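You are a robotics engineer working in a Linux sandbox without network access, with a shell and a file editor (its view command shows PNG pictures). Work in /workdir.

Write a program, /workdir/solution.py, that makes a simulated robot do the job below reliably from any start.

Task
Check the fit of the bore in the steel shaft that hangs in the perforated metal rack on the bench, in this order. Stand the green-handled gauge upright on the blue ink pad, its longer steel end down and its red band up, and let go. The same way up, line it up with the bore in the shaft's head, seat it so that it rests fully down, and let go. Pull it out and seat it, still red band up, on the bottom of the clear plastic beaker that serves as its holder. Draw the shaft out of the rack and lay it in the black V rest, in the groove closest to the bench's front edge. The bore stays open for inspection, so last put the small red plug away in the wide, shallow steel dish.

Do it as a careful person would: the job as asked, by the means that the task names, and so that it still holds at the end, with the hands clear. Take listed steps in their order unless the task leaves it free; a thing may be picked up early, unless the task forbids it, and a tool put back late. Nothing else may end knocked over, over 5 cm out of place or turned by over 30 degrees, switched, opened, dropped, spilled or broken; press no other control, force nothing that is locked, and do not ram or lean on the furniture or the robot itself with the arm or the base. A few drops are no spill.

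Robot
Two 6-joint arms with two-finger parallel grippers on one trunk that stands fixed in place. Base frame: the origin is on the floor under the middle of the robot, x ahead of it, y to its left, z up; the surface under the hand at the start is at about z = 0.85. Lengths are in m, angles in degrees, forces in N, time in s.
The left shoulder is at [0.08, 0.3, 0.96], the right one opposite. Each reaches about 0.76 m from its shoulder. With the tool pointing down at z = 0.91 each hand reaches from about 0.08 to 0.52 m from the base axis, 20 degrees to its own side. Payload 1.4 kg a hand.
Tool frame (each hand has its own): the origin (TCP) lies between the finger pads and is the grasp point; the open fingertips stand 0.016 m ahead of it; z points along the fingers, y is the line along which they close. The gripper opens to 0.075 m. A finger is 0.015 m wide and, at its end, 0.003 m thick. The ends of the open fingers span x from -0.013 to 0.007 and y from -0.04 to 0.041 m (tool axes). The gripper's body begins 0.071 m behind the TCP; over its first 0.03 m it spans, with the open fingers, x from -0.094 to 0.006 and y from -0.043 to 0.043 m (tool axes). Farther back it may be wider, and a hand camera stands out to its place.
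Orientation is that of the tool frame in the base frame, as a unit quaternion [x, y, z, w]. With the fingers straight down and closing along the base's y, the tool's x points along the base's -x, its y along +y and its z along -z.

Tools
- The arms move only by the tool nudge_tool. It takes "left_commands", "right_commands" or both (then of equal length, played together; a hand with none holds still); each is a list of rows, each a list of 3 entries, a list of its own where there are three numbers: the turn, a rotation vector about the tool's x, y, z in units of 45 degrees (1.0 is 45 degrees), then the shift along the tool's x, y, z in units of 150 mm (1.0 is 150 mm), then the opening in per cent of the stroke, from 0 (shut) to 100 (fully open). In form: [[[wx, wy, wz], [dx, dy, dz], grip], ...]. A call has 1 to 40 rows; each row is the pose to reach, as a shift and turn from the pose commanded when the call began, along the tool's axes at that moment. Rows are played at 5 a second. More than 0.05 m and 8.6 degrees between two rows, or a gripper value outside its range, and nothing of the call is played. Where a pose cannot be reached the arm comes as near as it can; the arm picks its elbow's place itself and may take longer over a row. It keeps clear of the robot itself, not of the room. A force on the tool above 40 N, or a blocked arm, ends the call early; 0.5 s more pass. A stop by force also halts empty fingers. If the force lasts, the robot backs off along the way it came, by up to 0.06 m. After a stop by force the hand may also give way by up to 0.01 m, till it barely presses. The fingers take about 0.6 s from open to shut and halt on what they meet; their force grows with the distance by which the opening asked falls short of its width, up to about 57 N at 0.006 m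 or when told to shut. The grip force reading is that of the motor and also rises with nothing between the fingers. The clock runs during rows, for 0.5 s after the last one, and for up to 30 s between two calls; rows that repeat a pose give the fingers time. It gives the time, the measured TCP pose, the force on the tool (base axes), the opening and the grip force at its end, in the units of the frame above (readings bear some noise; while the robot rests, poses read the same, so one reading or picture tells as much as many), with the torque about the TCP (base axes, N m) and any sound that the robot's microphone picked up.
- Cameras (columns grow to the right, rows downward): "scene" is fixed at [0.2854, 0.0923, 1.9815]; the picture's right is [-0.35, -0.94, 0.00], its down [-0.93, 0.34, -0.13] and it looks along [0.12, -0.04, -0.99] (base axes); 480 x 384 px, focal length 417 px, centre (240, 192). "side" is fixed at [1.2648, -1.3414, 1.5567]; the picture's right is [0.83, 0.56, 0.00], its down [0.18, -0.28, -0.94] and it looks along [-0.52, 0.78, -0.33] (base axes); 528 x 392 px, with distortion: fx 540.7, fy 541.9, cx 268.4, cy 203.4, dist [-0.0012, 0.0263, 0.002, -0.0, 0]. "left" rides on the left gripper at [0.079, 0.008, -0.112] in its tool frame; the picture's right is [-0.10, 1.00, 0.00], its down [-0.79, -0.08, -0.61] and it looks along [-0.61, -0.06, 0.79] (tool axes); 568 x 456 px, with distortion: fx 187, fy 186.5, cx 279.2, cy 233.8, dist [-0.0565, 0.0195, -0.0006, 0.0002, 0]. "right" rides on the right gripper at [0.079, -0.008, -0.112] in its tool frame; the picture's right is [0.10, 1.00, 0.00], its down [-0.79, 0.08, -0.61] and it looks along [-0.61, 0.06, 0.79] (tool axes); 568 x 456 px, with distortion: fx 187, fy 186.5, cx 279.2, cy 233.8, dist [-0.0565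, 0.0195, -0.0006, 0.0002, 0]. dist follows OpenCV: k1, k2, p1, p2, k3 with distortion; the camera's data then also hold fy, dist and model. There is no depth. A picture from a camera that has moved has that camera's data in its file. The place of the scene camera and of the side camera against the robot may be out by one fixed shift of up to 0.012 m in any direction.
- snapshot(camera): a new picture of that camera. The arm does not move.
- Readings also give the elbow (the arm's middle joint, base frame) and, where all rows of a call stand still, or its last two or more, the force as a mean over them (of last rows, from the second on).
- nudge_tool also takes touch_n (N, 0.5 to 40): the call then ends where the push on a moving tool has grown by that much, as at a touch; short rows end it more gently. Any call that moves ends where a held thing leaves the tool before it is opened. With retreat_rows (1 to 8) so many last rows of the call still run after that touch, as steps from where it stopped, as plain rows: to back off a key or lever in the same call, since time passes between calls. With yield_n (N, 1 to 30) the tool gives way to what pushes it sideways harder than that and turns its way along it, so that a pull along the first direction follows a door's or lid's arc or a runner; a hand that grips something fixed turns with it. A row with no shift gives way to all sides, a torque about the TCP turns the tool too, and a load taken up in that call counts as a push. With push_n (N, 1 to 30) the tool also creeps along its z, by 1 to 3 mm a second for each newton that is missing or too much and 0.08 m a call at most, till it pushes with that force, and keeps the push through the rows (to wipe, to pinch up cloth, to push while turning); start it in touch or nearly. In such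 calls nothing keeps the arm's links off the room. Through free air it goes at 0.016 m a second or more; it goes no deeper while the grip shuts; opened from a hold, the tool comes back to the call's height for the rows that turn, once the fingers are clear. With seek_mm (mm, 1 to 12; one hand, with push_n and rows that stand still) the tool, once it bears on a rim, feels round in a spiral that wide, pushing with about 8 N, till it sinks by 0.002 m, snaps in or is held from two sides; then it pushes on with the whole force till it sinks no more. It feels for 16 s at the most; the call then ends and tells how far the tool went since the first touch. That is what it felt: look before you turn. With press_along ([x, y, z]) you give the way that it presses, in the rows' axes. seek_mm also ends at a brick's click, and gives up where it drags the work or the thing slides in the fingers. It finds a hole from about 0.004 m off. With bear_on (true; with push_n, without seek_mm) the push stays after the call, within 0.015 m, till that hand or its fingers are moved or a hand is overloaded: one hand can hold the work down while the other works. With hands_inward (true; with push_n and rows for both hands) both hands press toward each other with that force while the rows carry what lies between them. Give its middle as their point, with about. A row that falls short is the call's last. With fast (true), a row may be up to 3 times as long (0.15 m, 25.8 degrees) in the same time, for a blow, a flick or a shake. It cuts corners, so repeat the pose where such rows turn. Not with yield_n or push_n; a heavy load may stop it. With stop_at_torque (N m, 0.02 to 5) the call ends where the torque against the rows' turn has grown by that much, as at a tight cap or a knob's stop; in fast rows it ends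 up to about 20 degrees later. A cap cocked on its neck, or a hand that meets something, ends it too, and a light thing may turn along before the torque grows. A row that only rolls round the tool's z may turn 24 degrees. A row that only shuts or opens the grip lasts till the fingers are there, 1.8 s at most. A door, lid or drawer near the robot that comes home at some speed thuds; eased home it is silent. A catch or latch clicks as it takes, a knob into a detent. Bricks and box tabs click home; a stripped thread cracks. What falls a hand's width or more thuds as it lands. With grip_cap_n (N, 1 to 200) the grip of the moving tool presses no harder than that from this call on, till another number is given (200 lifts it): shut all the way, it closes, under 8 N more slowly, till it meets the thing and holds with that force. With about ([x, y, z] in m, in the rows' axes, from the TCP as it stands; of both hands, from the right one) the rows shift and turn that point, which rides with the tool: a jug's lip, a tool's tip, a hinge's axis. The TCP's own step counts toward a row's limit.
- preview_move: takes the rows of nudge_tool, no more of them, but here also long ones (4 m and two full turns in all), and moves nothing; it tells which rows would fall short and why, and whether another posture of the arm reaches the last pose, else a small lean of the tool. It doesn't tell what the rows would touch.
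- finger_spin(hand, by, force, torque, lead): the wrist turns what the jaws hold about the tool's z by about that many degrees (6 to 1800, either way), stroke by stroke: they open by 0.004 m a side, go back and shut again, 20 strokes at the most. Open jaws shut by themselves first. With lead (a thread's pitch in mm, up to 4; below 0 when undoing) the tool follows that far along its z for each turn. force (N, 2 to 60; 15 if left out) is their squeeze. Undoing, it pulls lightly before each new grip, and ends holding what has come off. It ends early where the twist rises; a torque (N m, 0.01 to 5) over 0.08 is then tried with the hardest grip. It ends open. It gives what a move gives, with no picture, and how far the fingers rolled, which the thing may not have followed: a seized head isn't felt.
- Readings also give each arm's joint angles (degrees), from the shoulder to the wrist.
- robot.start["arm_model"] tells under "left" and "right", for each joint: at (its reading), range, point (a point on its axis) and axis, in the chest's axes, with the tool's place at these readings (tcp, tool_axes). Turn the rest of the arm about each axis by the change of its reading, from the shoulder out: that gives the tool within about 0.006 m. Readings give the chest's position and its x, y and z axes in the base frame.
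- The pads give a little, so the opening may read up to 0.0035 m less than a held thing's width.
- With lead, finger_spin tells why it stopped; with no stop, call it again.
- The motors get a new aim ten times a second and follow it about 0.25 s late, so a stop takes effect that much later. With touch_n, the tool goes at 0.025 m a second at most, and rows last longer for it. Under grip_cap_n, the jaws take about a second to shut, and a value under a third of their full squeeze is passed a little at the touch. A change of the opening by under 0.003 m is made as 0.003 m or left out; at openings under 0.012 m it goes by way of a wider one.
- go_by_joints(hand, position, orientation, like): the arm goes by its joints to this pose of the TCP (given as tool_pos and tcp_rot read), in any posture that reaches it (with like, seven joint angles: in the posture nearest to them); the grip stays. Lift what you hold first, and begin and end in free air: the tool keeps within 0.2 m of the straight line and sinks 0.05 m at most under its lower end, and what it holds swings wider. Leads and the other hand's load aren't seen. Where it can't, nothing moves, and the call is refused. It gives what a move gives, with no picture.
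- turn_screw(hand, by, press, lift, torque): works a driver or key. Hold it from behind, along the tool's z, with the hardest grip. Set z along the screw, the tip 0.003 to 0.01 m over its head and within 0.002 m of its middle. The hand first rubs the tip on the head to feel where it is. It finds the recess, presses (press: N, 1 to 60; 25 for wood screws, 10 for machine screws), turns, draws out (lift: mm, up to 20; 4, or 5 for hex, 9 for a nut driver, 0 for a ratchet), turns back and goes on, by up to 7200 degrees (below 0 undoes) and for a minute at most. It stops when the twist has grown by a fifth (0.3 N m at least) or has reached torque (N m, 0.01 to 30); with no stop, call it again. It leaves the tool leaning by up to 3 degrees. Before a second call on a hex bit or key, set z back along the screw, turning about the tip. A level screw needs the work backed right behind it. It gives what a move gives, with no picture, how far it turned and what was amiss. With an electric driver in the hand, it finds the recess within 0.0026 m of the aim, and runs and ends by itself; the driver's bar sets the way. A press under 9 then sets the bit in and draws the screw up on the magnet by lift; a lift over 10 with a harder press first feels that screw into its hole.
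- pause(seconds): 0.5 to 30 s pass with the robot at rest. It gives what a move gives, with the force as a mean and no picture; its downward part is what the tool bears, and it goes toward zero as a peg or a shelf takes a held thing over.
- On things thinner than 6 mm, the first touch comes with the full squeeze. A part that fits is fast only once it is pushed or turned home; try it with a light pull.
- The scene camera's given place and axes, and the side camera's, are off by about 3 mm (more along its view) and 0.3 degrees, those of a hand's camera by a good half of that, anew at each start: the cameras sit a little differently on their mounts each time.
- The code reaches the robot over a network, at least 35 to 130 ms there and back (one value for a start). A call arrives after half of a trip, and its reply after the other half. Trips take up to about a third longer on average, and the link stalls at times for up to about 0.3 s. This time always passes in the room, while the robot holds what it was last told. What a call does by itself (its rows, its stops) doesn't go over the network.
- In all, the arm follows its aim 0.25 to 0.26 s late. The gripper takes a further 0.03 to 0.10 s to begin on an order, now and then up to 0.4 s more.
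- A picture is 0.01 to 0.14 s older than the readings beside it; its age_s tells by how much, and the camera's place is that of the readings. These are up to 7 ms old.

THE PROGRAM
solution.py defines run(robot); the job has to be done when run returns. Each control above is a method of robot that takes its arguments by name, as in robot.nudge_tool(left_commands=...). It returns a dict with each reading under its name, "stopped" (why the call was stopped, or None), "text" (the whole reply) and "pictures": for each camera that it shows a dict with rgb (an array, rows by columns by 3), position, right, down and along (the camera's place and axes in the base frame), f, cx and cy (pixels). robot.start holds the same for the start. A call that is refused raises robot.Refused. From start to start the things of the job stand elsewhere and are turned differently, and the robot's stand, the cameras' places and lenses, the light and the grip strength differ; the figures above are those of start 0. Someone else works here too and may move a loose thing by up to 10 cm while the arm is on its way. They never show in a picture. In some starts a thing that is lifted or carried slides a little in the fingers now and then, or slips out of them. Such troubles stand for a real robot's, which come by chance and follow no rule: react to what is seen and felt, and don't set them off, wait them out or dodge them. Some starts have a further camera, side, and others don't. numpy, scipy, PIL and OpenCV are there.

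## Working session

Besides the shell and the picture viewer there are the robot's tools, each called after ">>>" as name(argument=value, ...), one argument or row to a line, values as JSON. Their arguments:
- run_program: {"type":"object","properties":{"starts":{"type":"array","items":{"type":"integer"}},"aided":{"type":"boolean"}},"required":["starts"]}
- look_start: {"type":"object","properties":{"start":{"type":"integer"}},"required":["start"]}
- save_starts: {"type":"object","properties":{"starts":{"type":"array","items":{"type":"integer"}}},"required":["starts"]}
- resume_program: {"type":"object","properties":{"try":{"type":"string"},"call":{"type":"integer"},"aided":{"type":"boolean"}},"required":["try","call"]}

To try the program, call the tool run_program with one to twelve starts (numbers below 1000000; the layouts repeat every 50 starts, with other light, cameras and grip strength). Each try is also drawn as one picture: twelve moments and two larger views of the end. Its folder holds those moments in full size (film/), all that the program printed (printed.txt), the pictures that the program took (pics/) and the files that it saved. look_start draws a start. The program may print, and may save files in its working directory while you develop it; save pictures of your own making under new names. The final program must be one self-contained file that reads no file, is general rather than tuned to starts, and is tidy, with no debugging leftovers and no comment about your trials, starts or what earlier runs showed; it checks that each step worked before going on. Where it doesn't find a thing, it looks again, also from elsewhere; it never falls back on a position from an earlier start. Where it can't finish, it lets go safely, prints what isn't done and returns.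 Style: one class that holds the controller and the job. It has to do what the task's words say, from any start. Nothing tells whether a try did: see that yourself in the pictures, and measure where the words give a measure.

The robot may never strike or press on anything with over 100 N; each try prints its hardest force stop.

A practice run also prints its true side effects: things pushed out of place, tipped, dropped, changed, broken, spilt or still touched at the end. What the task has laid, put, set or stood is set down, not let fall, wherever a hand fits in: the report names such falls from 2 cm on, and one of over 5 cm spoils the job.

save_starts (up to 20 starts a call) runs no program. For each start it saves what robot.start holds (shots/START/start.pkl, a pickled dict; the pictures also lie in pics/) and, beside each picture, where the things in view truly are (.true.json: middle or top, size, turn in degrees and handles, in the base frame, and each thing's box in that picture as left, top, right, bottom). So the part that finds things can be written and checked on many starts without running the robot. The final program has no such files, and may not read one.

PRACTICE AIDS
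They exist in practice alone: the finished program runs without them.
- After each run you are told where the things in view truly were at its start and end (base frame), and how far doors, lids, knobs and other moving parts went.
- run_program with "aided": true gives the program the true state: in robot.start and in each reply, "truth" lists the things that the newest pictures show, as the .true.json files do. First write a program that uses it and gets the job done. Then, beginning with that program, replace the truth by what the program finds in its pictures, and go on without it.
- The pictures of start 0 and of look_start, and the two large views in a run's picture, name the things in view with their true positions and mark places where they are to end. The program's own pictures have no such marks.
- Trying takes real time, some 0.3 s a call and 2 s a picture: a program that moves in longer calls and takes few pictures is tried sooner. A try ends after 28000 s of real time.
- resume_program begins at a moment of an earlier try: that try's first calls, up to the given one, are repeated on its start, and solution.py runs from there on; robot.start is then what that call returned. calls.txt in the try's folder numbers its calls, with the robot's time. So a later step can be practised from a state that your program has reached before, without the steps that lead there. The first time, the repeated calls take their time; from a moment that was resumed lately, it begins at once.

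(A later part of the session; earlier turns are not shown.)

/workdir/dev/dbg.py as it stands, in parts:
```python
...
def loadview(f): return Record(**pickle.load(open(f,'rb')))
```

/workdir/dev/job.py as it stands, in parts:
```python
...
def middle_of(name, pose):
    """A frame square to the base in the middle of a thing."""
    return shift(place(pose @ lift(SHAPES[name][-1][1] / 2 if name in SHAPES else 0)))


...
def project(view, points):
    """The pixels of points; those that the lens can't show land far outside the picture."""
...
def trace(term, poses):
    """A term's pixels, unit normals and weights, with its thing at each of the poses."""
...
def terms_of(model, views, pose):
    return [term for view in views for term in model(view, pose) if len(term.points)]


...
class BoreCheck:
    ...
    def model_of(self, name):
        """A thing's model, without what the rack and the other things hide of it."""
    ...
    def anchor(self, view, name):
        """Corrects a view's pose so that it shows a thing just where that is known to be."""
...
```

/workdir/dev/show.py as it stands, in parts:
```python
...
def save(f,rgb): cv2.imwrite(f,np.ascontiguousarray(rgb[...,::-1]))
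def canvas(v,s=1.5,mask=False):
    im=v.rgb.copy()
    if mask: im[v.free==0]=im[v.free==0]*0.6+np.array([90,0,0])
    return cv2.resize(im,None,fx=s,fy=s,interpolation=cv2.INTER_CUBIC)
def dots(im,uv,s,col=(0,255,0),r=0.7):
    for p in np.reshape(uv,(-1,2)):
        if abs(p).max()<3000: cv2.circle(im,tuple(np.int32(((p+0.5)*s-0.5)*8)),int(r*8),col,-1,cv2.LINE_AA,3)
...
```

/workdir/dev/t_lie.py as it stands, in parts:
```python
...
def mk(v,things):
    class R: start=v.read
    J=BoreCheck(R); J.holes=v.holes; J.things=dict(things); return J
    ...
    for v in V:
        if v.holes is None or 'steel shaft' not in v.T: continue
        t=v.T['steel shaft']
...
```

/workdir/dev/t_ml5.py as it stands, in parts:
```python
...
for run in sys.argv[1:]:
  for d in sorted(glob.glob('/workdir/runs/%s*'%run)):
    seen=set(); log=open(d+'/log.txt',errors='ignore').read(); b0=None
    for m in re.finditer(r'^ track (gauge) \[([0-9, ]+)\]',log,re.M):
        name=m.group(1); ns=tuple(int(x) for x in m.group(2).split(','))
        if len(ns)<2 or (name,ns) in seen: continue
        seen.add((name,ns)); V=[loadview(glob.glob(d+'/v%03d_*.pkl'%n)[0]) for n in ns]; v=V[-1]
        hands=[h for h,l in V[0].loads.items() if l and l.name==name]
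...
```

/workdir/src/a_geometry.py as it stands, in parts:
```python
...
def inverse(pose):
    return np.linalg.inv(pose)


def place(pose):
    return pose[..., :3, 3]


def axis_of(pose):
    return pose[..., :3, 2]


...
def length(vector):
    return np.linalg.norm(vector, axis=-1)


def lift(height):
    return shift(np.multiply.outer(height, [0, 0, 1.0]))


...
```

View /workdir/runs/036_start19/film.png

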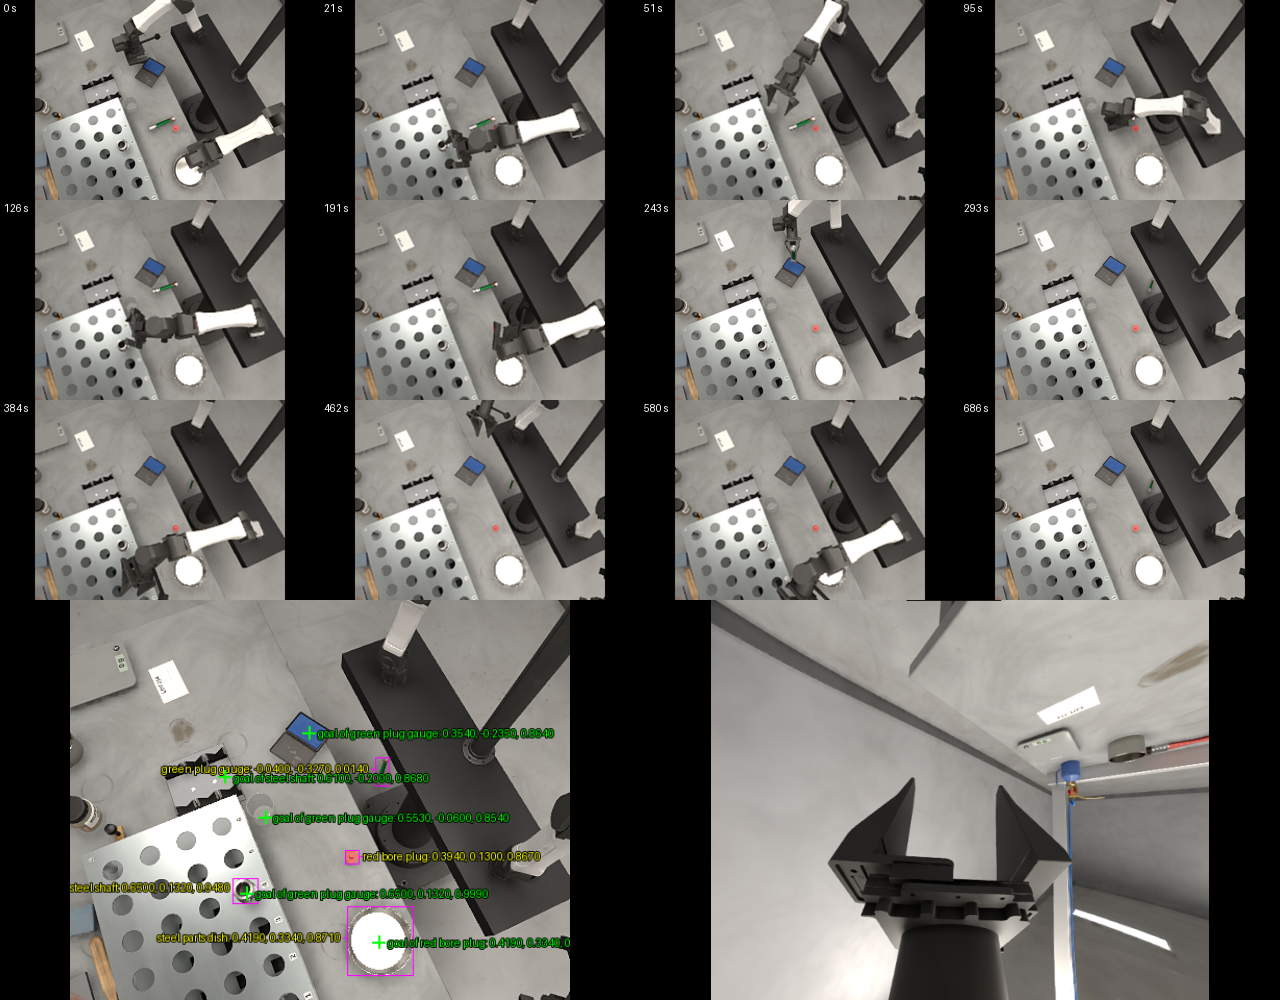

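```bash
cd /workdir/dev; grep -a -n "^PLAN\|^Setb\| track\|locate gauge" ../runs/036_start14/log.txt | sed 's/  */ /g; s/\[ /[/g; s/ \]/]/g; s/ q5[ -]*[0-9]* q6[ -]*[0-9]*//g; s/moved \[[^]]*\] \[[^]]*\] //' | cut -c1-130 | sed -n 1,62p
```

```text
48: locate gauge True [566. 25. 864.] err [0.3 0.6 0.7] tilt 90.0 true 90 bench q [0.45 0.32 0.26 0.15] n 4 12s
51:PLAN gauge pad c4.8 r:bench g107 l 150 p 60 | r:pad g107 l 150 p 30 7.7s
56: track gauge [9] True q 0.50 err [-6. 1.7 0.2] tilt 90.0 true 90
66:PLAN gauge pad c1.0 r:pad g107 l 150 p 30 2.0s
71: track pad [10, 11] True q 0.60 err [-1.5 -2.2 0.] tilt 0.0 true None
72: track gauge [10, 11] True q 0.43 err [-3. -1.7 -5.4] tilt 0.7 true 1
84: track gauge [12, 13] True q 0.44 err [-2.1 -2.1 -7.9] tilt 0.0 true 0
85:Setback: the gauge doesn't rest in its place.
127: locate gauge True [510. -339. 862.] err [0.2 1.9 -1.4] tilt 0.8 true 0 pad q [0.48 0.34 0.09 0.08] n 6 3s
130:PLAN gauge bore c6.2 r:pad g128 l 30 p 29 | r:air g128 l 30 p 30 | l:air g 66 l -10 p-10 | l:bore g 66 l -10 p-10 5.3s
136: track gauge [22] True q 0.57 err [1.7 0.7 -2.1] tilt 0.8 true 0
144:PLAN gauge bore c5.1 r:air g126 l 30 p 30 | l:air g 67 l -10 p-10 | l:bore g 67 l -10 p-10 1.6s
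150: track gauge [23] True q 0.59 err [0.4 3.4 0.2] tilt 1.2 true 1
159:PLAN gauge bore c0.7 l:bore g 65 l -10 p-10 0.8s
170: track shaft [24] True q 0.54 err [8.5 2.6 1.6] tilt 0.1 true 0
171: track shaft [25] True q 0.35 err [-4. -0.4 0.7] tilt 0.0 true 0
172: track shaft [26] True q 0.38 err [0.6 -1. -0.2] tilt 0.0 true 0
173: track gauge [24, 25, 26] True q 0.40 err [-4. -0.9 -2.1] tilt 3.5 true 0
227:Setback: the gauge doesn't go down.
264: track dish [31] True q 0.50 err [-2. 0.2 0.] tilt 0.0 true 0
266:PLAN gauge bore c0.9 l:bore g 69 l -10 p-13 0.4s
277: track shaft [32] True q 0.54 err [6.8 -1.5 1.8] tilt 0.1 true 0
278: track shaft [33] True q 0.40 err [-2.7 2.8 1.6] tilt 0.0 true 0
279: track shaft [34] True q 0.38 err [-0.3 -0.1 -0.8] tilt 0.0 true 0
280: track gauge [32, 33, 34] True q 0.43 err [-2.6 1. -0.7] tilt 0.8 true 2
333:Setback: the gauge doesn't go down.
370: track dish [39] True q 0.48 err [-1.9 0.4 0.] tilt 0.0 true 0
372:PLAN gauge bore c0.8 l:bore g 71 l -10 p-13 0.3s
384: track shaft [41] True q 0.34 err [-3.6 -0.5 1.5] tilt 0.0 true 0
385: track shaft [42] True q 0.32 err [-1.2 -0. -0.8] tilt 0.0 true 0
386: track gauge [41, 42] True q 0.40 err [-1.5 0.9 -1.3] tilt 3.4 true 2
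424: track gauge [43, 44] True q 0.49 err [-0.7 -0.4 -0.2] tilt 0.0 true 0
426:PLAN gauge beaker c2.6 l:bore g128 l 0 p 0 | l:beaker g128 l 0 p -0 0.8s
432: track gauge [45] True q 0.64 err [0.4 1.6 0.7] tilt 0.0 true 0
445:PLAN gauge beaker c0.6 l:beaker g129 l 0 p -0 0.5s
452: track beaker [46, 47] True q 0.44 err [-0.1 1.8 0.] tilt 0.0 true 0
453: track gauge [46, 47] True q 0.45 err [1.4 1.5 2.9] tilt 0.3 true 1
468: track gauge [48, 49] True q 0.49 err [2.9 0.9 1.5] tilt 0.0 true 0
470:PLAN shaft rest c9.4 l:rack g160 l 10 p 10 | l:air g160 l 10 p 10 | r:air g 99 l -10 p-10 | r:rest g 99 l -10 p 51 1.7s
475: track shaft [50] True q 0.36 err [-0.3 2.4 0.6] tilt 0.0 true 0
494:PLAN shaft rest c7.2 l:air g161 l 10 p 10 | r:air g 93 l -10 p-10 | r:rest g 93 l -10 p 51 0.6s
516: track shaft [51] True q 0.35 err [-0.9 -1.5 -0.3] tilt 0.6 true 0
534:PLAN shaft rest c2.7 r:rest g 91 l -10 p 51 0.4s
571: track rest [52, 53] True q 0.52 err [-2. -2.4 0.] tilt 0.0 true None
572: track shaft [52, 53] True q 0.36 err [-2.8 -2.1 -1.6] tilt 90.1 true 90
582: track rest [54, 55] True q 0.49 err [-3.3 -4.6 0.] tilt 0.0 true None
583: track shaft [54, 55] True q 0.35 err [-3.4 -3.9 -0.8] tilt 90.2 true 90
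596: track shaft [56, 57] True q 0.36 err [-4.2 -2.8 -3.8] tilt 90.0 true 90
598:PLAN plug dish c1.8 l:bench g 21 l 70 p 70 | l:dish g 21 l 70 p 70 2.0s
605: track plug [58] True q 0.71 err [-0. -2. 0.5] tilt 0.0 true 0
615:PLAN plug dish c0.4 l:dish g 24 l 70 p 70 0.8s
621: track dish [59, 60] True q 0.43 err [-2.4 -0.1 0.] tilt 0.0 true 0
622: track plug [59, 60] True q 0.72 err [-1. 1.7 -0.9] tilt 0.2 true 0
634: track plug [61, 62] True q 0.65 err [0.2 -0.5 1.1] tilt 0.0 true 0
672: locate gauge True [553. -78. 854.] err [0.7 -0.3 0.5] tilt 0.0 true 0 beaker q [0.46] n 1 0s
```

```bash
cd /workdir/dev; export OMP_NUM_THREADS=1; cat > t_ml6.py <<'EOF'
from t_lie import *
import re
def cross_sights(poses,views,prior,ends=(0.0,0.137),sd=8):
    out=[]
    for z in ends:
        A=np.eye(3)/6**2; b=A@place(prior@lift(z))
        for p,v in zip(poses,views):
            x=place(p@lift(z)); d=x-place(v.pose); d/=length(d)
            W=(np.eye(3)-np.outer(d,d))/0.6**2+np.outer(d,d)/sd**2; A=A+W; b=b+W@x
        out.append(np.linalg.solve(A,b))
    return out
R=[]
for run in sys.argv[1:]:
  for d in sorted(glob.glob('/workdir/runs/%s*'%run)):
    seen=set(); log=open(d+'/log.txt',errors='ignore').read(); b0=None
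    for m in re.finditer(r'^ track (gauge) \[([0-9, ]+)\]',log,re.M):
        name=m.group(1); ns=tuple(int(x) for x in m.group(2).split(','))
        if len(ns)<2 or (name,ns) in seen: continue
        seen.add((name,ns)); V=[loadview(glob.glob(d+'/v%03d_*.pkl'%n)[0]) for n in ns]; v=V[-1]
        hands=[h for h,l in V[0].loads.items() if l and l.name==name]
        if not hands or TN[name] not in v.T or 'scene' in [x.camera for x in V]: continue
        h=hands[0]; J=mk(v,v.things); p0=V[0].tools[h]@inverse(v.loads[h].grip); t=v.T[TN[name]]
        V=[x for x in V if J.anchor(x,'shaft')]
        b0=place(J.things['shaft']@lift(0.09))-v.T['steel shaft']['c']; M=J.model_of(name)
        tl=lambda a: np.arccos(np.clip(a[2]/length(a),-1,1))/DEG
        p,q=job.fit(M,V,p0,v.tools[h],np.multiply(LEANED,SPREAD_UNITS))
        P=[job.fit(M,[x],p,middle_of(name,p),np.multiply((1.5,1.5,0,3,3,3),SPREAD_UNITS)) for x in V]
        F,T=cross_sights([x[0] for x in P],V,p)
        r=[tl(axis_of(p))-t['tilt'],*mm(place(p@lift(0.0685))-t['c']-b0)[:2],tl(T-F)-t['tilt'],*mm((F+T)/2-t['c']-b0)[:2]]; R.append(r)
        print(d[14:].replace('_start','.').ljust(7),ns[0],len(V),'T%d | %4.1f %4.1f %4.1f | %4.1f %4.1f %4.1f'%(t['tilt'],*r),'dfoot',mm(F-place(p))[:2],np.round([x[1] for x in P],2))
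print(np.sqrt((np.array(R)**2).mean(0)))
EOF
python t_ml6.py 036 033 032
```

```text
036.1   15 2 T1 | -0.2 -0.2 -2.0 |  0.3 -0.9  0.4 dfoot [-0.8 -0.1] [0.55 0.39]
036.11  25 2 T1 |  0.1 -0.5  0.5 |  0.2 -0.7 -0.1 dfoot [-0.2 -0.8] [0.53 0.47]
036.13  17 2 T1 |  0.9 -0.6 -0.1 |  0.3 -0.4  0.6 dfoot [-0.2 -0.6] [0.4 0.4]
036.14  24 3 T0 |  3.7 -4.4 -0.9 |  0.1 -3.2 -1.3 dfoot [ 5.6 -0.3] [0.49 0.46 0.43]
036.14  32 3 T2 | -1.2 -2.2  1.3 |  0.2 -3.6  3.5 dfoot [1.3 3.1] [0.54 0.48 0.39]
036.14  41 2 T2 |  1.4 -0.8  1.1 |  1.7 -0.8  0.5 dfoot [ 0.2 -0.8] [0.45 0.31]
036.16  26 2 T1 |  1.5 -2.3 -1.3 |  1.0 -2.8 -0.8 dfoot [-1.1  0.8] [0.45 0.51]
036.17  16 3 T2 | -0.7 -1.8  1.9 |  0.5 -3.8  3.9 dfoot [-0.6  3.1] [0.41 0.46 0.26]
036.18  21 3 T1 |  0.1 -1.0 -1.9 |  0.6 -0.5 -0.9 dfoot [0.  1.2] [0.39 0.41 0.3 ]
036.21  14 3 T1 |  0.5 -1.1 -0.4 | -0.3 -0.8  0.0 dfoot [ 0.8 -1.1] [0.46 0.39 0.36]
036.22  26 2 T1 |  0.5 -0.3 -0.3 |  0.5 -0.3 -0.4 dfoot [-0.1 -0.1] [0.53 0.46]
033.1   24 2 T1 |  0.4  0.9 -0.8 |  0.9  0.6 -0.2 dfoot [-0.7  1.4] [0.61 0.44]
033.1   36 2 T1 |  1.5 -1.1 -1.0 |  0.8 -0.9 -1.1 dfoot [ 1.  -0.3] [0.39 0.52]
033.15  63 3 T1 | -0.3 -2.0  1.8 |  0.4 -0.5  0.9 dfoot [ 2.9 -2.1] [0.5  0.45 0.4 ]
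033.2   16 3 T1 |  0.5 -0.0  1.4 |  1.8 -2.3 -1.6 dfoot [-1.  -3.7] [0.45 0.38 0.1 ]
033.4   36 2 T0 |  0.7 -1.8 -1.0 |  1.3 -2.2 -1.2 dfoot [0.3 1.4] [0.49 0.47]
033.47  16 3 T3 | -0.8  1.1  0.0 | -0.7  1.2  0.1 dfoot [ 0.3 -0.1] [0.4  0.45 0.3 ]
033.6   16 3 T1 |  0.1 -0.6 -0.3 |  0.4 -0.8 -0.2 dfoot [ 0.2 -0.1] [0.49 0.44 0.26]
033.8   15 2 T1 | -0.5 -0.7  0.1 |  0.7 -1.0  0.4 dfoot [-0.1 -1.1] [0.58 0.46]
033.9   16 2 T0 |  0.3  0.7  1.2 |  0.2  0.8  0.8 dfoot [ 0.1 -1. ] [0.59 0.52]
032.12  16 2 T3 | -0.0  0.1  1.0 |  0.1  0.1  1.2 dfoot [-0.  0.] [0.61 0.54]
032.12  19 2 T0 |  0.5  0.1  0.4 |  0.6  0.2  0.4 dfoot [0.2 0.2] [0.5  0.58]
032.20  37 3 T1 |  0.4 -2.6  0.1 | -0.4 -2.0 -0.8 dfoot [ 2.8 -0.4] [0.44 0.43 0.45]
032.20  44 3 T1 |  0.5 -0.4 -0.1 | -0.1 -0.2  1.0 dfoot [-0.1  0.3] [0.44 0.43 0.43]
032.38  16 3 T2 | -0.4 -0.6 -0.7 | -0.5 -0.5 -1.0 dfoot [ 0. -0.] [0.44 0.44 0.17]
032.5   21 2 T1 | -0.1  0.5 -1.0 | -0.2  0.7 -1.7 dfoot [0.4 0.2] [0.52 0.59]
032.7   15 3 T1 | -0.5  0.1 -0.6 | -0.6  0.5 -1.0 dfoot [ 0.4 -0.7] [0.48 0.42 0.45]
[0.9887 1.4362 1.046  0.7201 1.5976 1.3135]
```

```bash
cd /workdir/dev; export OMP_NUM_THREADS=1; cat > t_bv.py <<'EOF'
from t_lie import *
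ims=[]
for sp in sys.argv[1:]:
    run,ns=sp.split('/'); V=[loadview(glob.glob('/workdir/runs/%s/v%03d_*.pkl'%(run,int(n)))[0]) for n in ns.split(',')]; v=V[-1]
    h=[h for h,l in V[0].loads.items() if l][0]; J=mk(v,v.things); p0=V[0].tools[h]@inverse(v.loads[h].grip)
    for x in V:
        a=x.pose; J.anchor(x,'shaft'); d=place(x.pose)-place(a); print(x.n,'anchor',mm(d),'depth %.1f'%(1e3*d@axis_of(aim([0,0,0],0,0)) if 0 else 1e3*d@((place(p0)-place(a))/length(place(p0)-place(a)))),'from',mm(place(a)-place(p0)).round())
    M=J.model_of('gauge'); p,q=job.fit(M,V,p0,v.tools[h],np.multiply(LEANED,SPREAD_UNITS))
    for x in V:
        k=4; im=canvas(x,k)
        for t in terms_of(M,[x],p): dots(im,trace(t,p[None])[0],k,(0,255,0),0.7)
        for t in terms_of(J.model_of('shaft'),[x],J.things['shaft']):
            if t.kind!='streak': dots(im,trace(t,J.things['shaft'][None])[0],k,(255,0,255),0.7)
        c=project(x,place(p)[None])[0]
        ims.append(np.ascontiguousarray(cv2.getRectSubPix(im,(330,900),tuple(float(a) for a in c*k))[::-1,::-1]))
save('/workdir/v/a.png',np.hstack(ims))
EOF
python t_bv.py 036_start14/24,25,26 036_start14/32,33,34
```

```text
24 anchor [-8.1 -2.7 -1.4] depth -8.0 from [-99.   6. -32.]
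25 anchor [ 4.3  0.4 -0.7] depth 0.6 from [  -1. -263.   53.]
26 anchor [-0.3  1.   0.2] depth 0.0 from [-245.  -91.   50.]
32 anchor [-7.3  1.2 -1.7] depth -7.5 from [-92.  11. -32.]
33 anchor [ 2.2 -3.1 -1.6] depth -1.9 from [ -42. -244.   99.]
34 anchor [-0.2 -0.1  0.8] depth -0.5 from [-228.  -85.   94.]
```

View /workdir/v/a.png

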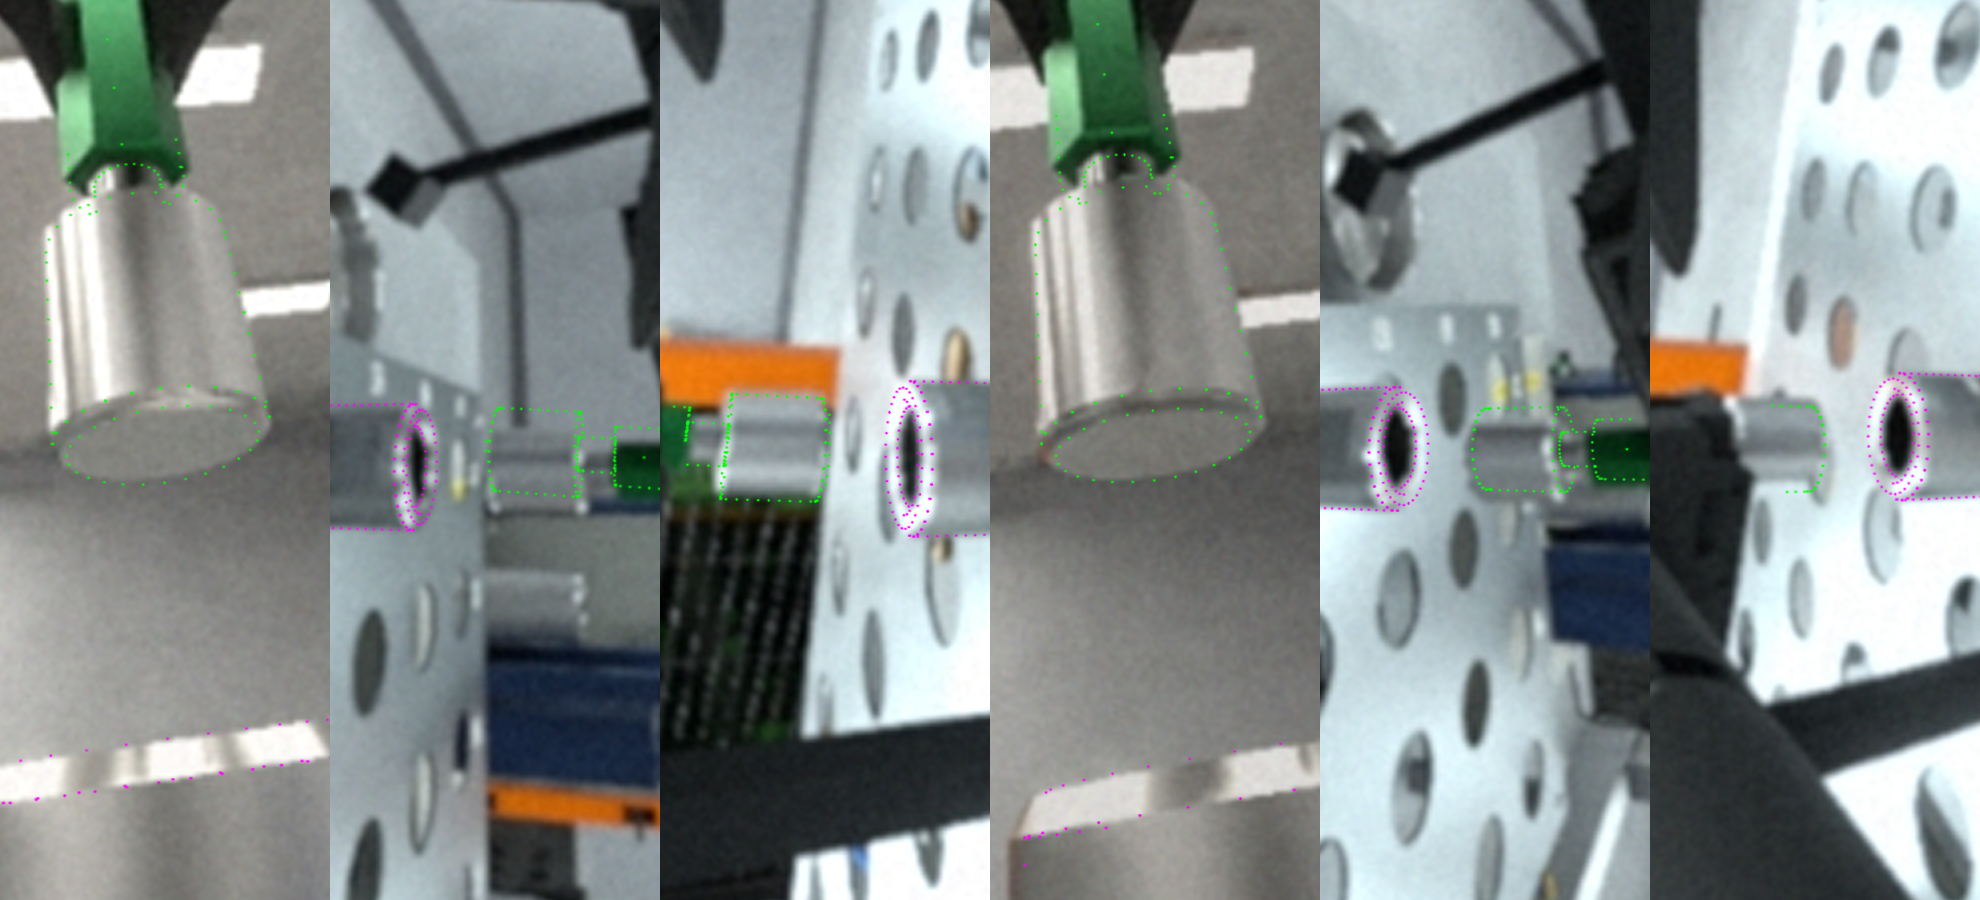

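```bash
cd /workdir/dev; export OMP_NUM_THREADS=1; python - <<'EOF'
s=open('t_ml6.py').read()
s=s.replace("""        P=[job.fit(M,[x],p,middle_of(name,p),np.multiply((1.5,1.5,0,3,3,3),SPREAD_UNITS)) for x in V]
        F,T=cross_sights([x[0] for x in P],V,p)
""","""        if len(V)<3: continue
        P=[job.fit(M,V[1:],p0,v.tools[h],np.multiply(LEANED,SPREAD_UNITS))]; F,T=place(P[0][0]),place(P[0][0]@lift(0.137))
""")
open('t_ml7.py','w').write(s)
EOF
python t_ml7.py 036 033 032
```

```text
036.14  24 3 T0 |  3.7 -4.4 -0.9 |  1.1 -1.2 -0.1 dfoot [8.8 1.2] [0.43]
036.14  32 3 T2 | -1.2 -2.2  1.3 |  0.0 -1.0 -1.3 dfoot [ 3.9 -2.4] [0.48]
036.17  16 3 T2 | -0.7 -1.8  1.9 |  1.1 -1.1  1.1 dfoot [ 2.8 -1. ] [0.44]
036.18  21 3 T1 |  0.1 -1.0 -1.9 | -0.2 -1.8  0.0 dfoot [-0.5  1.3] [0.35]
036.21  14 3 T1 |  0.5 -1.1 -0.4 |  1.2 -1.1 -0.4 dfoot [-0.4  0.7] [0.38]
033.15  63 3 T1 | -0.3 -2.0  1.8 |  1.1 -1.3 -1.4 dfoot [ 3.  -4.6] [0.42]
033.2   16 3 T1 |  0.5 -0.0  1.4 |  0.7 -0.3 -0.3 dfoot [ 0.1 -0.2] [0.36]
033.47  16 3 T3 | -0.8  1.1  0.0 | -0.7  1.0 -0.3 dfoot [-0.  -0.5] [0.3]
033.6   16 3 T1 |  0.1 -0.6 -0.3 |  0.5 -0.3 -0.1 dfoot [0.8 0.6] [0.33]
032.20  37 3 T1 |  0.4 -2.6  0.1 |  0.8 -1.3 -2.4 dfoot [ 4.4 -0.5] [0.43]
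032.20  44 3 T1 |  0.5 -0.4 -0.1 |  0.5 -0.5 -0.7 dfoot [-0.2 -0.5] [0.44]
032.38  16 3 T2 | -0.4 -0.6 -0.7 | -0.2 -0.4 -0.6 dfoot [0.5 0.2] [0.3]
032.7   15 3 T1 | -0.5  0.1 -0.6 |  0.5 -0.3  0.4 dfoot [-1.   2.2] [0.42]
[1.1609 1.8083 1.1108 0.7502 1.0061 0.9604]
```

```bash
cd /workdir; ls; wc -l src/*.py; cat src/g_job.py
```

```text
dev
pics
runs
shots
solution.py
src
src_old
start0
v
  228 src/a_geometry.py
  166 src/b_things.py
  377 src/c_vision.py
  330 src/d_motion.py
  201 src/e_survey.py
  152 src/f_plan.py
  314 src/g_job.py
 1768 total

    # Handling things.

    def spun(self, stance):
        """The present grip, spun about the thing's axis to face as the stance does."""
        grip = self.arms[stance.hand].load.grip
        spin = np.arctan2(*stance.hold[1::-1, 1]) - np.arctan2(*grip[1::-1, 1])
        return turn("z", spin) @ grip

    def measure_load(self, hand, views):
        """Finds how the thing really sits in the fingers, where it may have slid or turned.

        The hand's own camera hardly shows a turn about the line along which the fingers close,
        so in doubt the other hand looks along that line.
        """
        load, tool, other = self.arms[hand].load, self.tool(hand), OTHER[hand]
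        name, abreast = load.name, other in [view.camera for view in views]
        slid = self.track(name, views, LEANED if abreast else SLID, tool)
        turned = self.track(name, views, TURNED, tool, 1.12 * slid)
        if not abreast and (turned or load.shaken or not slid):
            self.things[name] = tool @ inverse(load.grip)
            side = self.watch(other, place(middle_of(name, self.things[name])), (15, 25, 40),
                              tool[:3, 1])
            self.park(other)
            turned = self.track(name, side, TURNED, tool)
            slid = self.track(name, views, SLID, tool)
        if not (slid or turned):
            raise Setback(f"the {name} isn't seen in the {hand} hand")
        load.grip, load.width, load.shaken = inverse(self.things[name]) @ tool, self.gap(hand), False

    def slide(self, hand, way):
        """Takes a load out of its seat (way 1) or into it (-1), and tells how far short it ends.

        Each stride starts from where the tool has got to.  Where the load sticks, the push grows
        by some newtons; in a snug fit it is also rocked about its foot, wider and wider, and goes
        on at the lean that has set it free.
        """
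        arm = self.arms[hand]
        poses, snug = arm.way_out.poses[::way], arm.way_out.kind == "bore"
        poses = np.vstack([between(first, last, 40) for first, last in zip(poses, poses[1:])])
        marks = way * poses[:, 2, 3]
        done = farthest = way * self.tool(hand)[2, 3]
        foot = shift(place(inverse(arm.load.grip)))
        closing = np.array([0, 1, 0, 0, 0, 0])
        across = np.r_[np.cross(closing[:3], arm.load.grip[2, :3]), 0, 0, 0]
        lean, stuck, push = np.zeros(6), 0, 1.0 * snug
        while marks[-1] - done > 0.003 and stuck < (44 if snug else 5 + 2 * way):
            rock = snug * 0.18 * DEG * (stuck % 22) * (np.cos(stuck) * closing
                                                       + 0.6 * np.sin(stuck) * across)
            stride = min(np.searchsorted(marks, done + (0.004 if snug else 0.02)), len(poses) - 1)
            goal = poses[stride] @ foot @ twist(lean + rock) @ inverse(foot)
            arm.aim = self.read_joints(hand)
            self.move({hand: [self.joints_for(hand, goal)]},
                      {hand: WEIGHTS[arm.load.name][0] + way * push}, hops=True)
            done = way * self.tool(hand)[2, 3]
            if done > farthest + 0.002:
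                lean, stuck, push = lean + rock, 0, max(0.6 * push, snug)
            else:
                stuck, push = stuck + 1, min(push + (0.3 if snug else 0.9), 5.5)
            farthest = max(farthest, done)
        return marks[-1] - done

    def enter_bore(self, hand, grip):
        """Dips the gauge's end aslant into the bore, draws it against the wall and rights it."""
        arm, mouth = self.arms[hand], self.things["shaft"] @ lift(BORE_MOUTH[1][0])
        bearing = np.arctan2(*(place(arm.foot) - place(mouth))[1::-1])
        toward = shift(place(mouth)) @ turn("z", bearing)
        corners = [toward @ shift([x, 0, z]) @ turn("y", lean * DEG) @ inverse(toward) @ mouth @ grip
                   for x, z, lean in BORE_ENTRY]
        self.glide(hand, corners[0])
        self.settle(hand, 0.001, 0.003)
        for first, last in zip(corners, corners[1:]):
            self.move({hand: self.joints_for(hand, between(first, last, 7))},
                      {hand: WEIGHTS["gauge"][0] - 1.2 * (last is not corners[1])})

    def let_go(self, hand, gap):
        """Opens the fingers and draws them back."""
        arm = self.arms[hand]
        arm.load = arm.way_out = None
        self.open_to(hand, min(gap, STROKE))
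        back = self.pose_at(hand, arm.aim) @ lift(-BACK_OFF * np.linspace(1, 0, 5))
        self.glide(hand, back[np.argmax(slack(self.joints_for(hand, back)) > 0)], 0.06)

    def grasp(self, name, stance):
        """Goes to a thing, looks at it again from there, and shuts the fingers on it."""
        hand, arm, kind = stance.hand, self.arms[stance.hand], stance.site.kind
        before, arm.opening = self.things[name], stance.gap
        spin = np.arctan2(*(inverse(before) @ stance.site.path[0])[1::-1, 0])
        hold = turn("z", spin) @ stance.hold
        self.travel(hand, before @ hold @ lift(-BACK_OFF))
        self.settle(hand)
        lying = abs(before[2, 2]) < 0.5
        spread = {"air": (1, 1, 0, 6, 6, 5), "beaker": (3, 3, 0, 5, 5, 1)}.get(
            kind, (0, 0, 4 * lying, 5, 5, 1))
        if not self.track(name, [self.look(hand)], spread):
            raise Setback(f"the {name} isn't where it was")
        self.glide(hand, [self.things[name] @ hold @ lift(-0.02), self.things[name] @ hold], 0.04)
        self.settle(hand, 0.002, 0.003, 2)
        self.open_to(hand, 0.0)
        if abs(self.gap(hand) - stance.width) > 0.006:
            raise Setback(f"the fingers missed the {name}")
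        pose = inverse(self.tool(hand)) @ self.things[name]
        pose[1, 3] = 0
        arm.load = Record(name=name, grip=inverse(pose), width=stance.width, lean=stance.lean,
                          source=stance.site, shaken=False)
        arm.centre = pose @ lift(WEIGHTS[name][1])

    def take(self, name, stance):
        """Takes a thing from where it rests and lifts it clear."""
        hand, arm = stance.hand, self.arms[stance.hand]
        self.park(OTHER[hand])
        self.grasp(name, stance)
        path = stance.site.path
        arm.way_out = Record(poses=path @ inverse(path[0]) @ self.tool(hand), kind=stance.site.kind)
        self.bear({hand: WEIGHTS[name][0]})
        self.seats[name] = None
        self.draw_out(hand)

    def draw_out(self, hand):
        """Lifts a load out of its seat; one that sticks is let down again."""
        arm = self.arms[hand]
        name = arm.load.name
        if self.slide(hand, 1) > 0.008:
            self.slide(hand, -1)
            self.bear({hand: 0.0})
            self.let_go(hand, self.gap(hand) + 0.03)
            raise Setback(f"the {name} doesn't come free")
        arm.way_out = None
        self.bear({hand: WEIGHTS[name][0]}, 2)

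    def hand_over(self, name, giving, taking):
        """Passes a thing from one hand to the other."""
        giver, taker = giving.hand, taking.hand
        self.travel(giver, giving.site.path[0] @ self.spun(giving))
        self.settle(giver)
        self.things[name] = self.tool(giver) @ inverse(self.arms[giver].load.grip)
        self.grasp(name, taking)
        self.arms[taker].load.source = self.arms[giver].load.source
        shares = np.linspace(0, WEIGHTS[name][0], 19)
        strains = self.strain(taker, self.arms[taker].aim, shares)
        self.bear({giver: 0.0, taker: shares[strains < self.arms[taker].strain_limit].max(initial=0)})
        self.let_go(giver, giving.gap)
        self.park(giver)
        self.bear({taker: WEIGHTS[name][0]}, 2)

    def bore_views(self, hand, point):
        """Pictures of a point over the shaft from different sides, each fixed on the shaft."""
        views = [self.look(hand)]
        for _ in range(2):
            across = np.cross(place(views[-1].pose) - point, [0, 0, 1])
            views += self.watch(OTHER[hand], point, (15, 25), across)
        self.park(OTHER[hand])
        views = [view for view in views if self.anchor(view, "shaft")]
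        if len(views) < 2:
            raise Setback("the shaft's head isn't seen")
        return views

    def line_up(self, name, stance):
        """Brings a held thing over its seat, and in line with it by what the pictures show."""
        hand, kind, bearer = stance.hand, stance.site.kind, stance.site.bearer
        self.park(OTHER[hand])
        above = lift(np.array([0.02, 0.01, 0.0])) @ stance.site.path[-1] @ self.spun(stance)
        self.travel(hand, above[np.argmax(slack(self.joints_for(hand, above)) > 0)])
        for _ in range(3):
            self.settle(hand)
            if kind == "bore":
                views = self.bore_views(hand, place(stance.site.path[-1]))
            else:
                views = [self.look(hand), self.look("scene")]
            if bearer not in (None, "shaft"):
                self.confirm(bearer, views, (0, 0, 2 * (kind == "pad"), 4, 4, 0))
                stance.site = self.target(kind)
            self.measure_load(hand, views)
            top, pose = stance.site.path[-1], self.things[name]
            self.glide(hand, lift(0.004) @ top @ self.spun(stance))
            if (length((place(pose) - place(top))[:2]) < 0.008
                    and axis_of(pose) @ axis_of(top) > np.cos(4 * DEG)):
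                break
        self.settle(hand, 0.001, 0.006)

    def set_down(self, name, stance):
        """Lowers a thing till its seat bears it, lets go, and looks whether it rests there."""
        hand, arm, kind = stance.hand, self.arms[stance.hand], stance.site.kind
        arm.way_out = Record(poses=stance.site.path @ self.spun(stance), kind=kind)
        if kind == "bore":
            self.enter_bore(hand, self.spun(stance))
        if self.slide(hand, -1) > 0.01:
            raise Setback(f"the {name} doesn't go down")
        self.bear({hand: -1.0})
        self.bear({hand: 0.0})
        self.things[name], self.seats[name] = stance.site.path[0], kind
        self.done |= {kind} & {step[1] for step in self.steps_left()[:1]}
        self.let_go(hand, stance.gap)
        views = [self.look(hand), self.look("scene")]
        self.confirm(name, views, (0, 0, 0, 4, 4, 3))
        if self.seat_of(name) != kind:
            raise Setback(f"the {name} doesn't rest in its place")
        self.things[name][2, 3] = stance.site.path[0][2, 3]

    def advance(self, name, stances):
        """Does the next part of a plan."""
        if not stances:
            raise Setback(f"no grip serves to move the {name}")
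        if not self.holder(name):
            self.take(name, stances[0])
        elif len(stances) == 4:
            self.hand_over(name, *stances[1:3])
        else:
            self.line_up(name, stances[1])
            self.set_down(name, stances[1])

    def bring(self, name, kind):
        """Brings a thing to a seat; where no grip serves both ends, it is put down on the way."""
        for thing in {name, SEATS[kind].bearer} & self.unseen:
            raise Setback(f"the {thing} isn't seen")
        for _ in range(7):
            cost, stances = self.plan(name, [self.target(kind)])
            detour = DETOUR_COST + self.least_cost(name, self.target(kind))
            if cost > detour:
                further, aside = self.plan_aside(name)
                stances = aside if further + detour < cost else stances
            self.advance(name, stances)
            if self.seats[name] == kind:
                return
        raise Setback(f"the {name} doesn't get to its place")

    # The job.

    def recover(self):
        """Takes stock of what the hands hold, and gets both out of the cameras' way."""
        for hand in sorted(HANDS, key=lambda hand: self.arms[hand].weight):
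            arm, other = self.arms[hand], self.arms[OTHER[hand]]
            if other.load and self.gap(OTHER[hand]) > EMPTY_GAP:
                arm.load = None
            elif arm.load and self.gap(hand) < EMPTY_GAP:
                self.things[arm.load.name], arm.load = arm.load.source.path[0], None
        for hand, arm in self.arms.items():
            arm.weight = min(WEIGHTS[arm.load.name][0], arm.weight) if arm.load else 0.0
            self.adopt_pose(hand)
        for hand, arm in self.arms.items():
            room = self.clearance(hand, arm.aim, self.gap(hand), self.obstacles(), other="laden")
            if not arm.load and (room < 0.02 or arm.opening == 0):
                self.let_go(hand, max(self.gap(hand) + 0.02, arm.opening))
        for hand in sorted(HANDS, key=lambda hand: bool(self.arms[hand].load)):
            arm = self.arms[hand]
            if not arm.load:
                self.park(hand)
                continue
            arm.load.shaken = True
            self.bear({hand: WEIGHTS[arm.load.name][0]}, 3)
            if arm.way_out is not None:
                self.draw_out(hand)
            stance = self.cheapest(hand, [air_site(arm.load.name, [x, y * HANDS[hand], 1.08])
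                                          for x in (0.36, 0.42, 0.48) for y in (0.6, 0.66)])
            if stance:
                self.travel(hand, stance.site.path[0] @ self.spun(stance))

    def steps_left(self):
        return [step for step in STEPS if step[1] not in self.done]

    def work(self):
        """Does the steps in their order, and looks the bench over before, after and in trouble."""
        for attempt in range(ROUNDS):
            try:
                if attempt == 0:
                    self.wake()
                self.recover()
                self.survey()
                if not self.steps_left() and not self.unseen & set(HOLDS):
                    print("All steps are done.")
                    return
                for name, kind, _ in self.steps_left():
                    self.bring(name, kind)
            except (Setback, self.robot.Refused) as setback:
                print(f"Setback: {setback}.")
                self.setbacks += 1
        self.give_up()

    def lower(self, hand):
        """Sets a load down on a free spot of the bench just as it is held, and lets go."""
        arm = self.arms[hand]
        centres, radii = self.balls(hand, arm.aim, self.gap(hand), arm.load)
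        x, y, yaw = combinations(self.holes[0, 0] - BENCH_FRONT + np.arange(0.1, 0.26, 0.03),
                                 np.arange(-15, 16) * 0.03, np.arange(0, 360, 20) * DEG)
        pose = self.pose_at(hand, arm.aim)
        pose[:3, 3] = 0, 0, pose[2, 3] - (centres[:, 2] - radii).min()
        poses = resting(x, y, yaw, pose)
        poses = poses[slack(self.joints_for(hand, [poses, lift(0.04) @ poses])).min(0) > 0]
        pose = poses[self.clearance(hand, self.joints_for(hand, poses), STROKE,
                                    self.obstacles()[1:], arm.load).argmax()]
        self.travel(hand, lift(0.04) @ pose)
        self.glide(hand, pose)
        self.bear({hand: 0.0})
        self.things[arm.load.name] = pose @ inverse(arm.load.grip)
        self.let_go(hand, STROKE)

    def give_up(self):
        """Sets down what the hands hold, clears the bench and tells what isn't done."""
        for attempt in range(4):
            try:
                self.recover()
                for name in filter(self.holder, HOLDS):
                    while self.holder(name) and attempt < 2:
                        self.advance(name, self.plan_aside(name)[1])
                    if self.holder(name):
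                        self.lower(self.holder(name))
                    self.recover()
                break
            except (Setback, self.robot.Refused) as setback:
                print(f"Setback: {setback}.")
        for _, _, words in self.steps_left():
            print(f"Not done: {words}.")
        for name in self.unseen & set(HOLDS):
            print(f"Not seen at the end: the {name}.")
```

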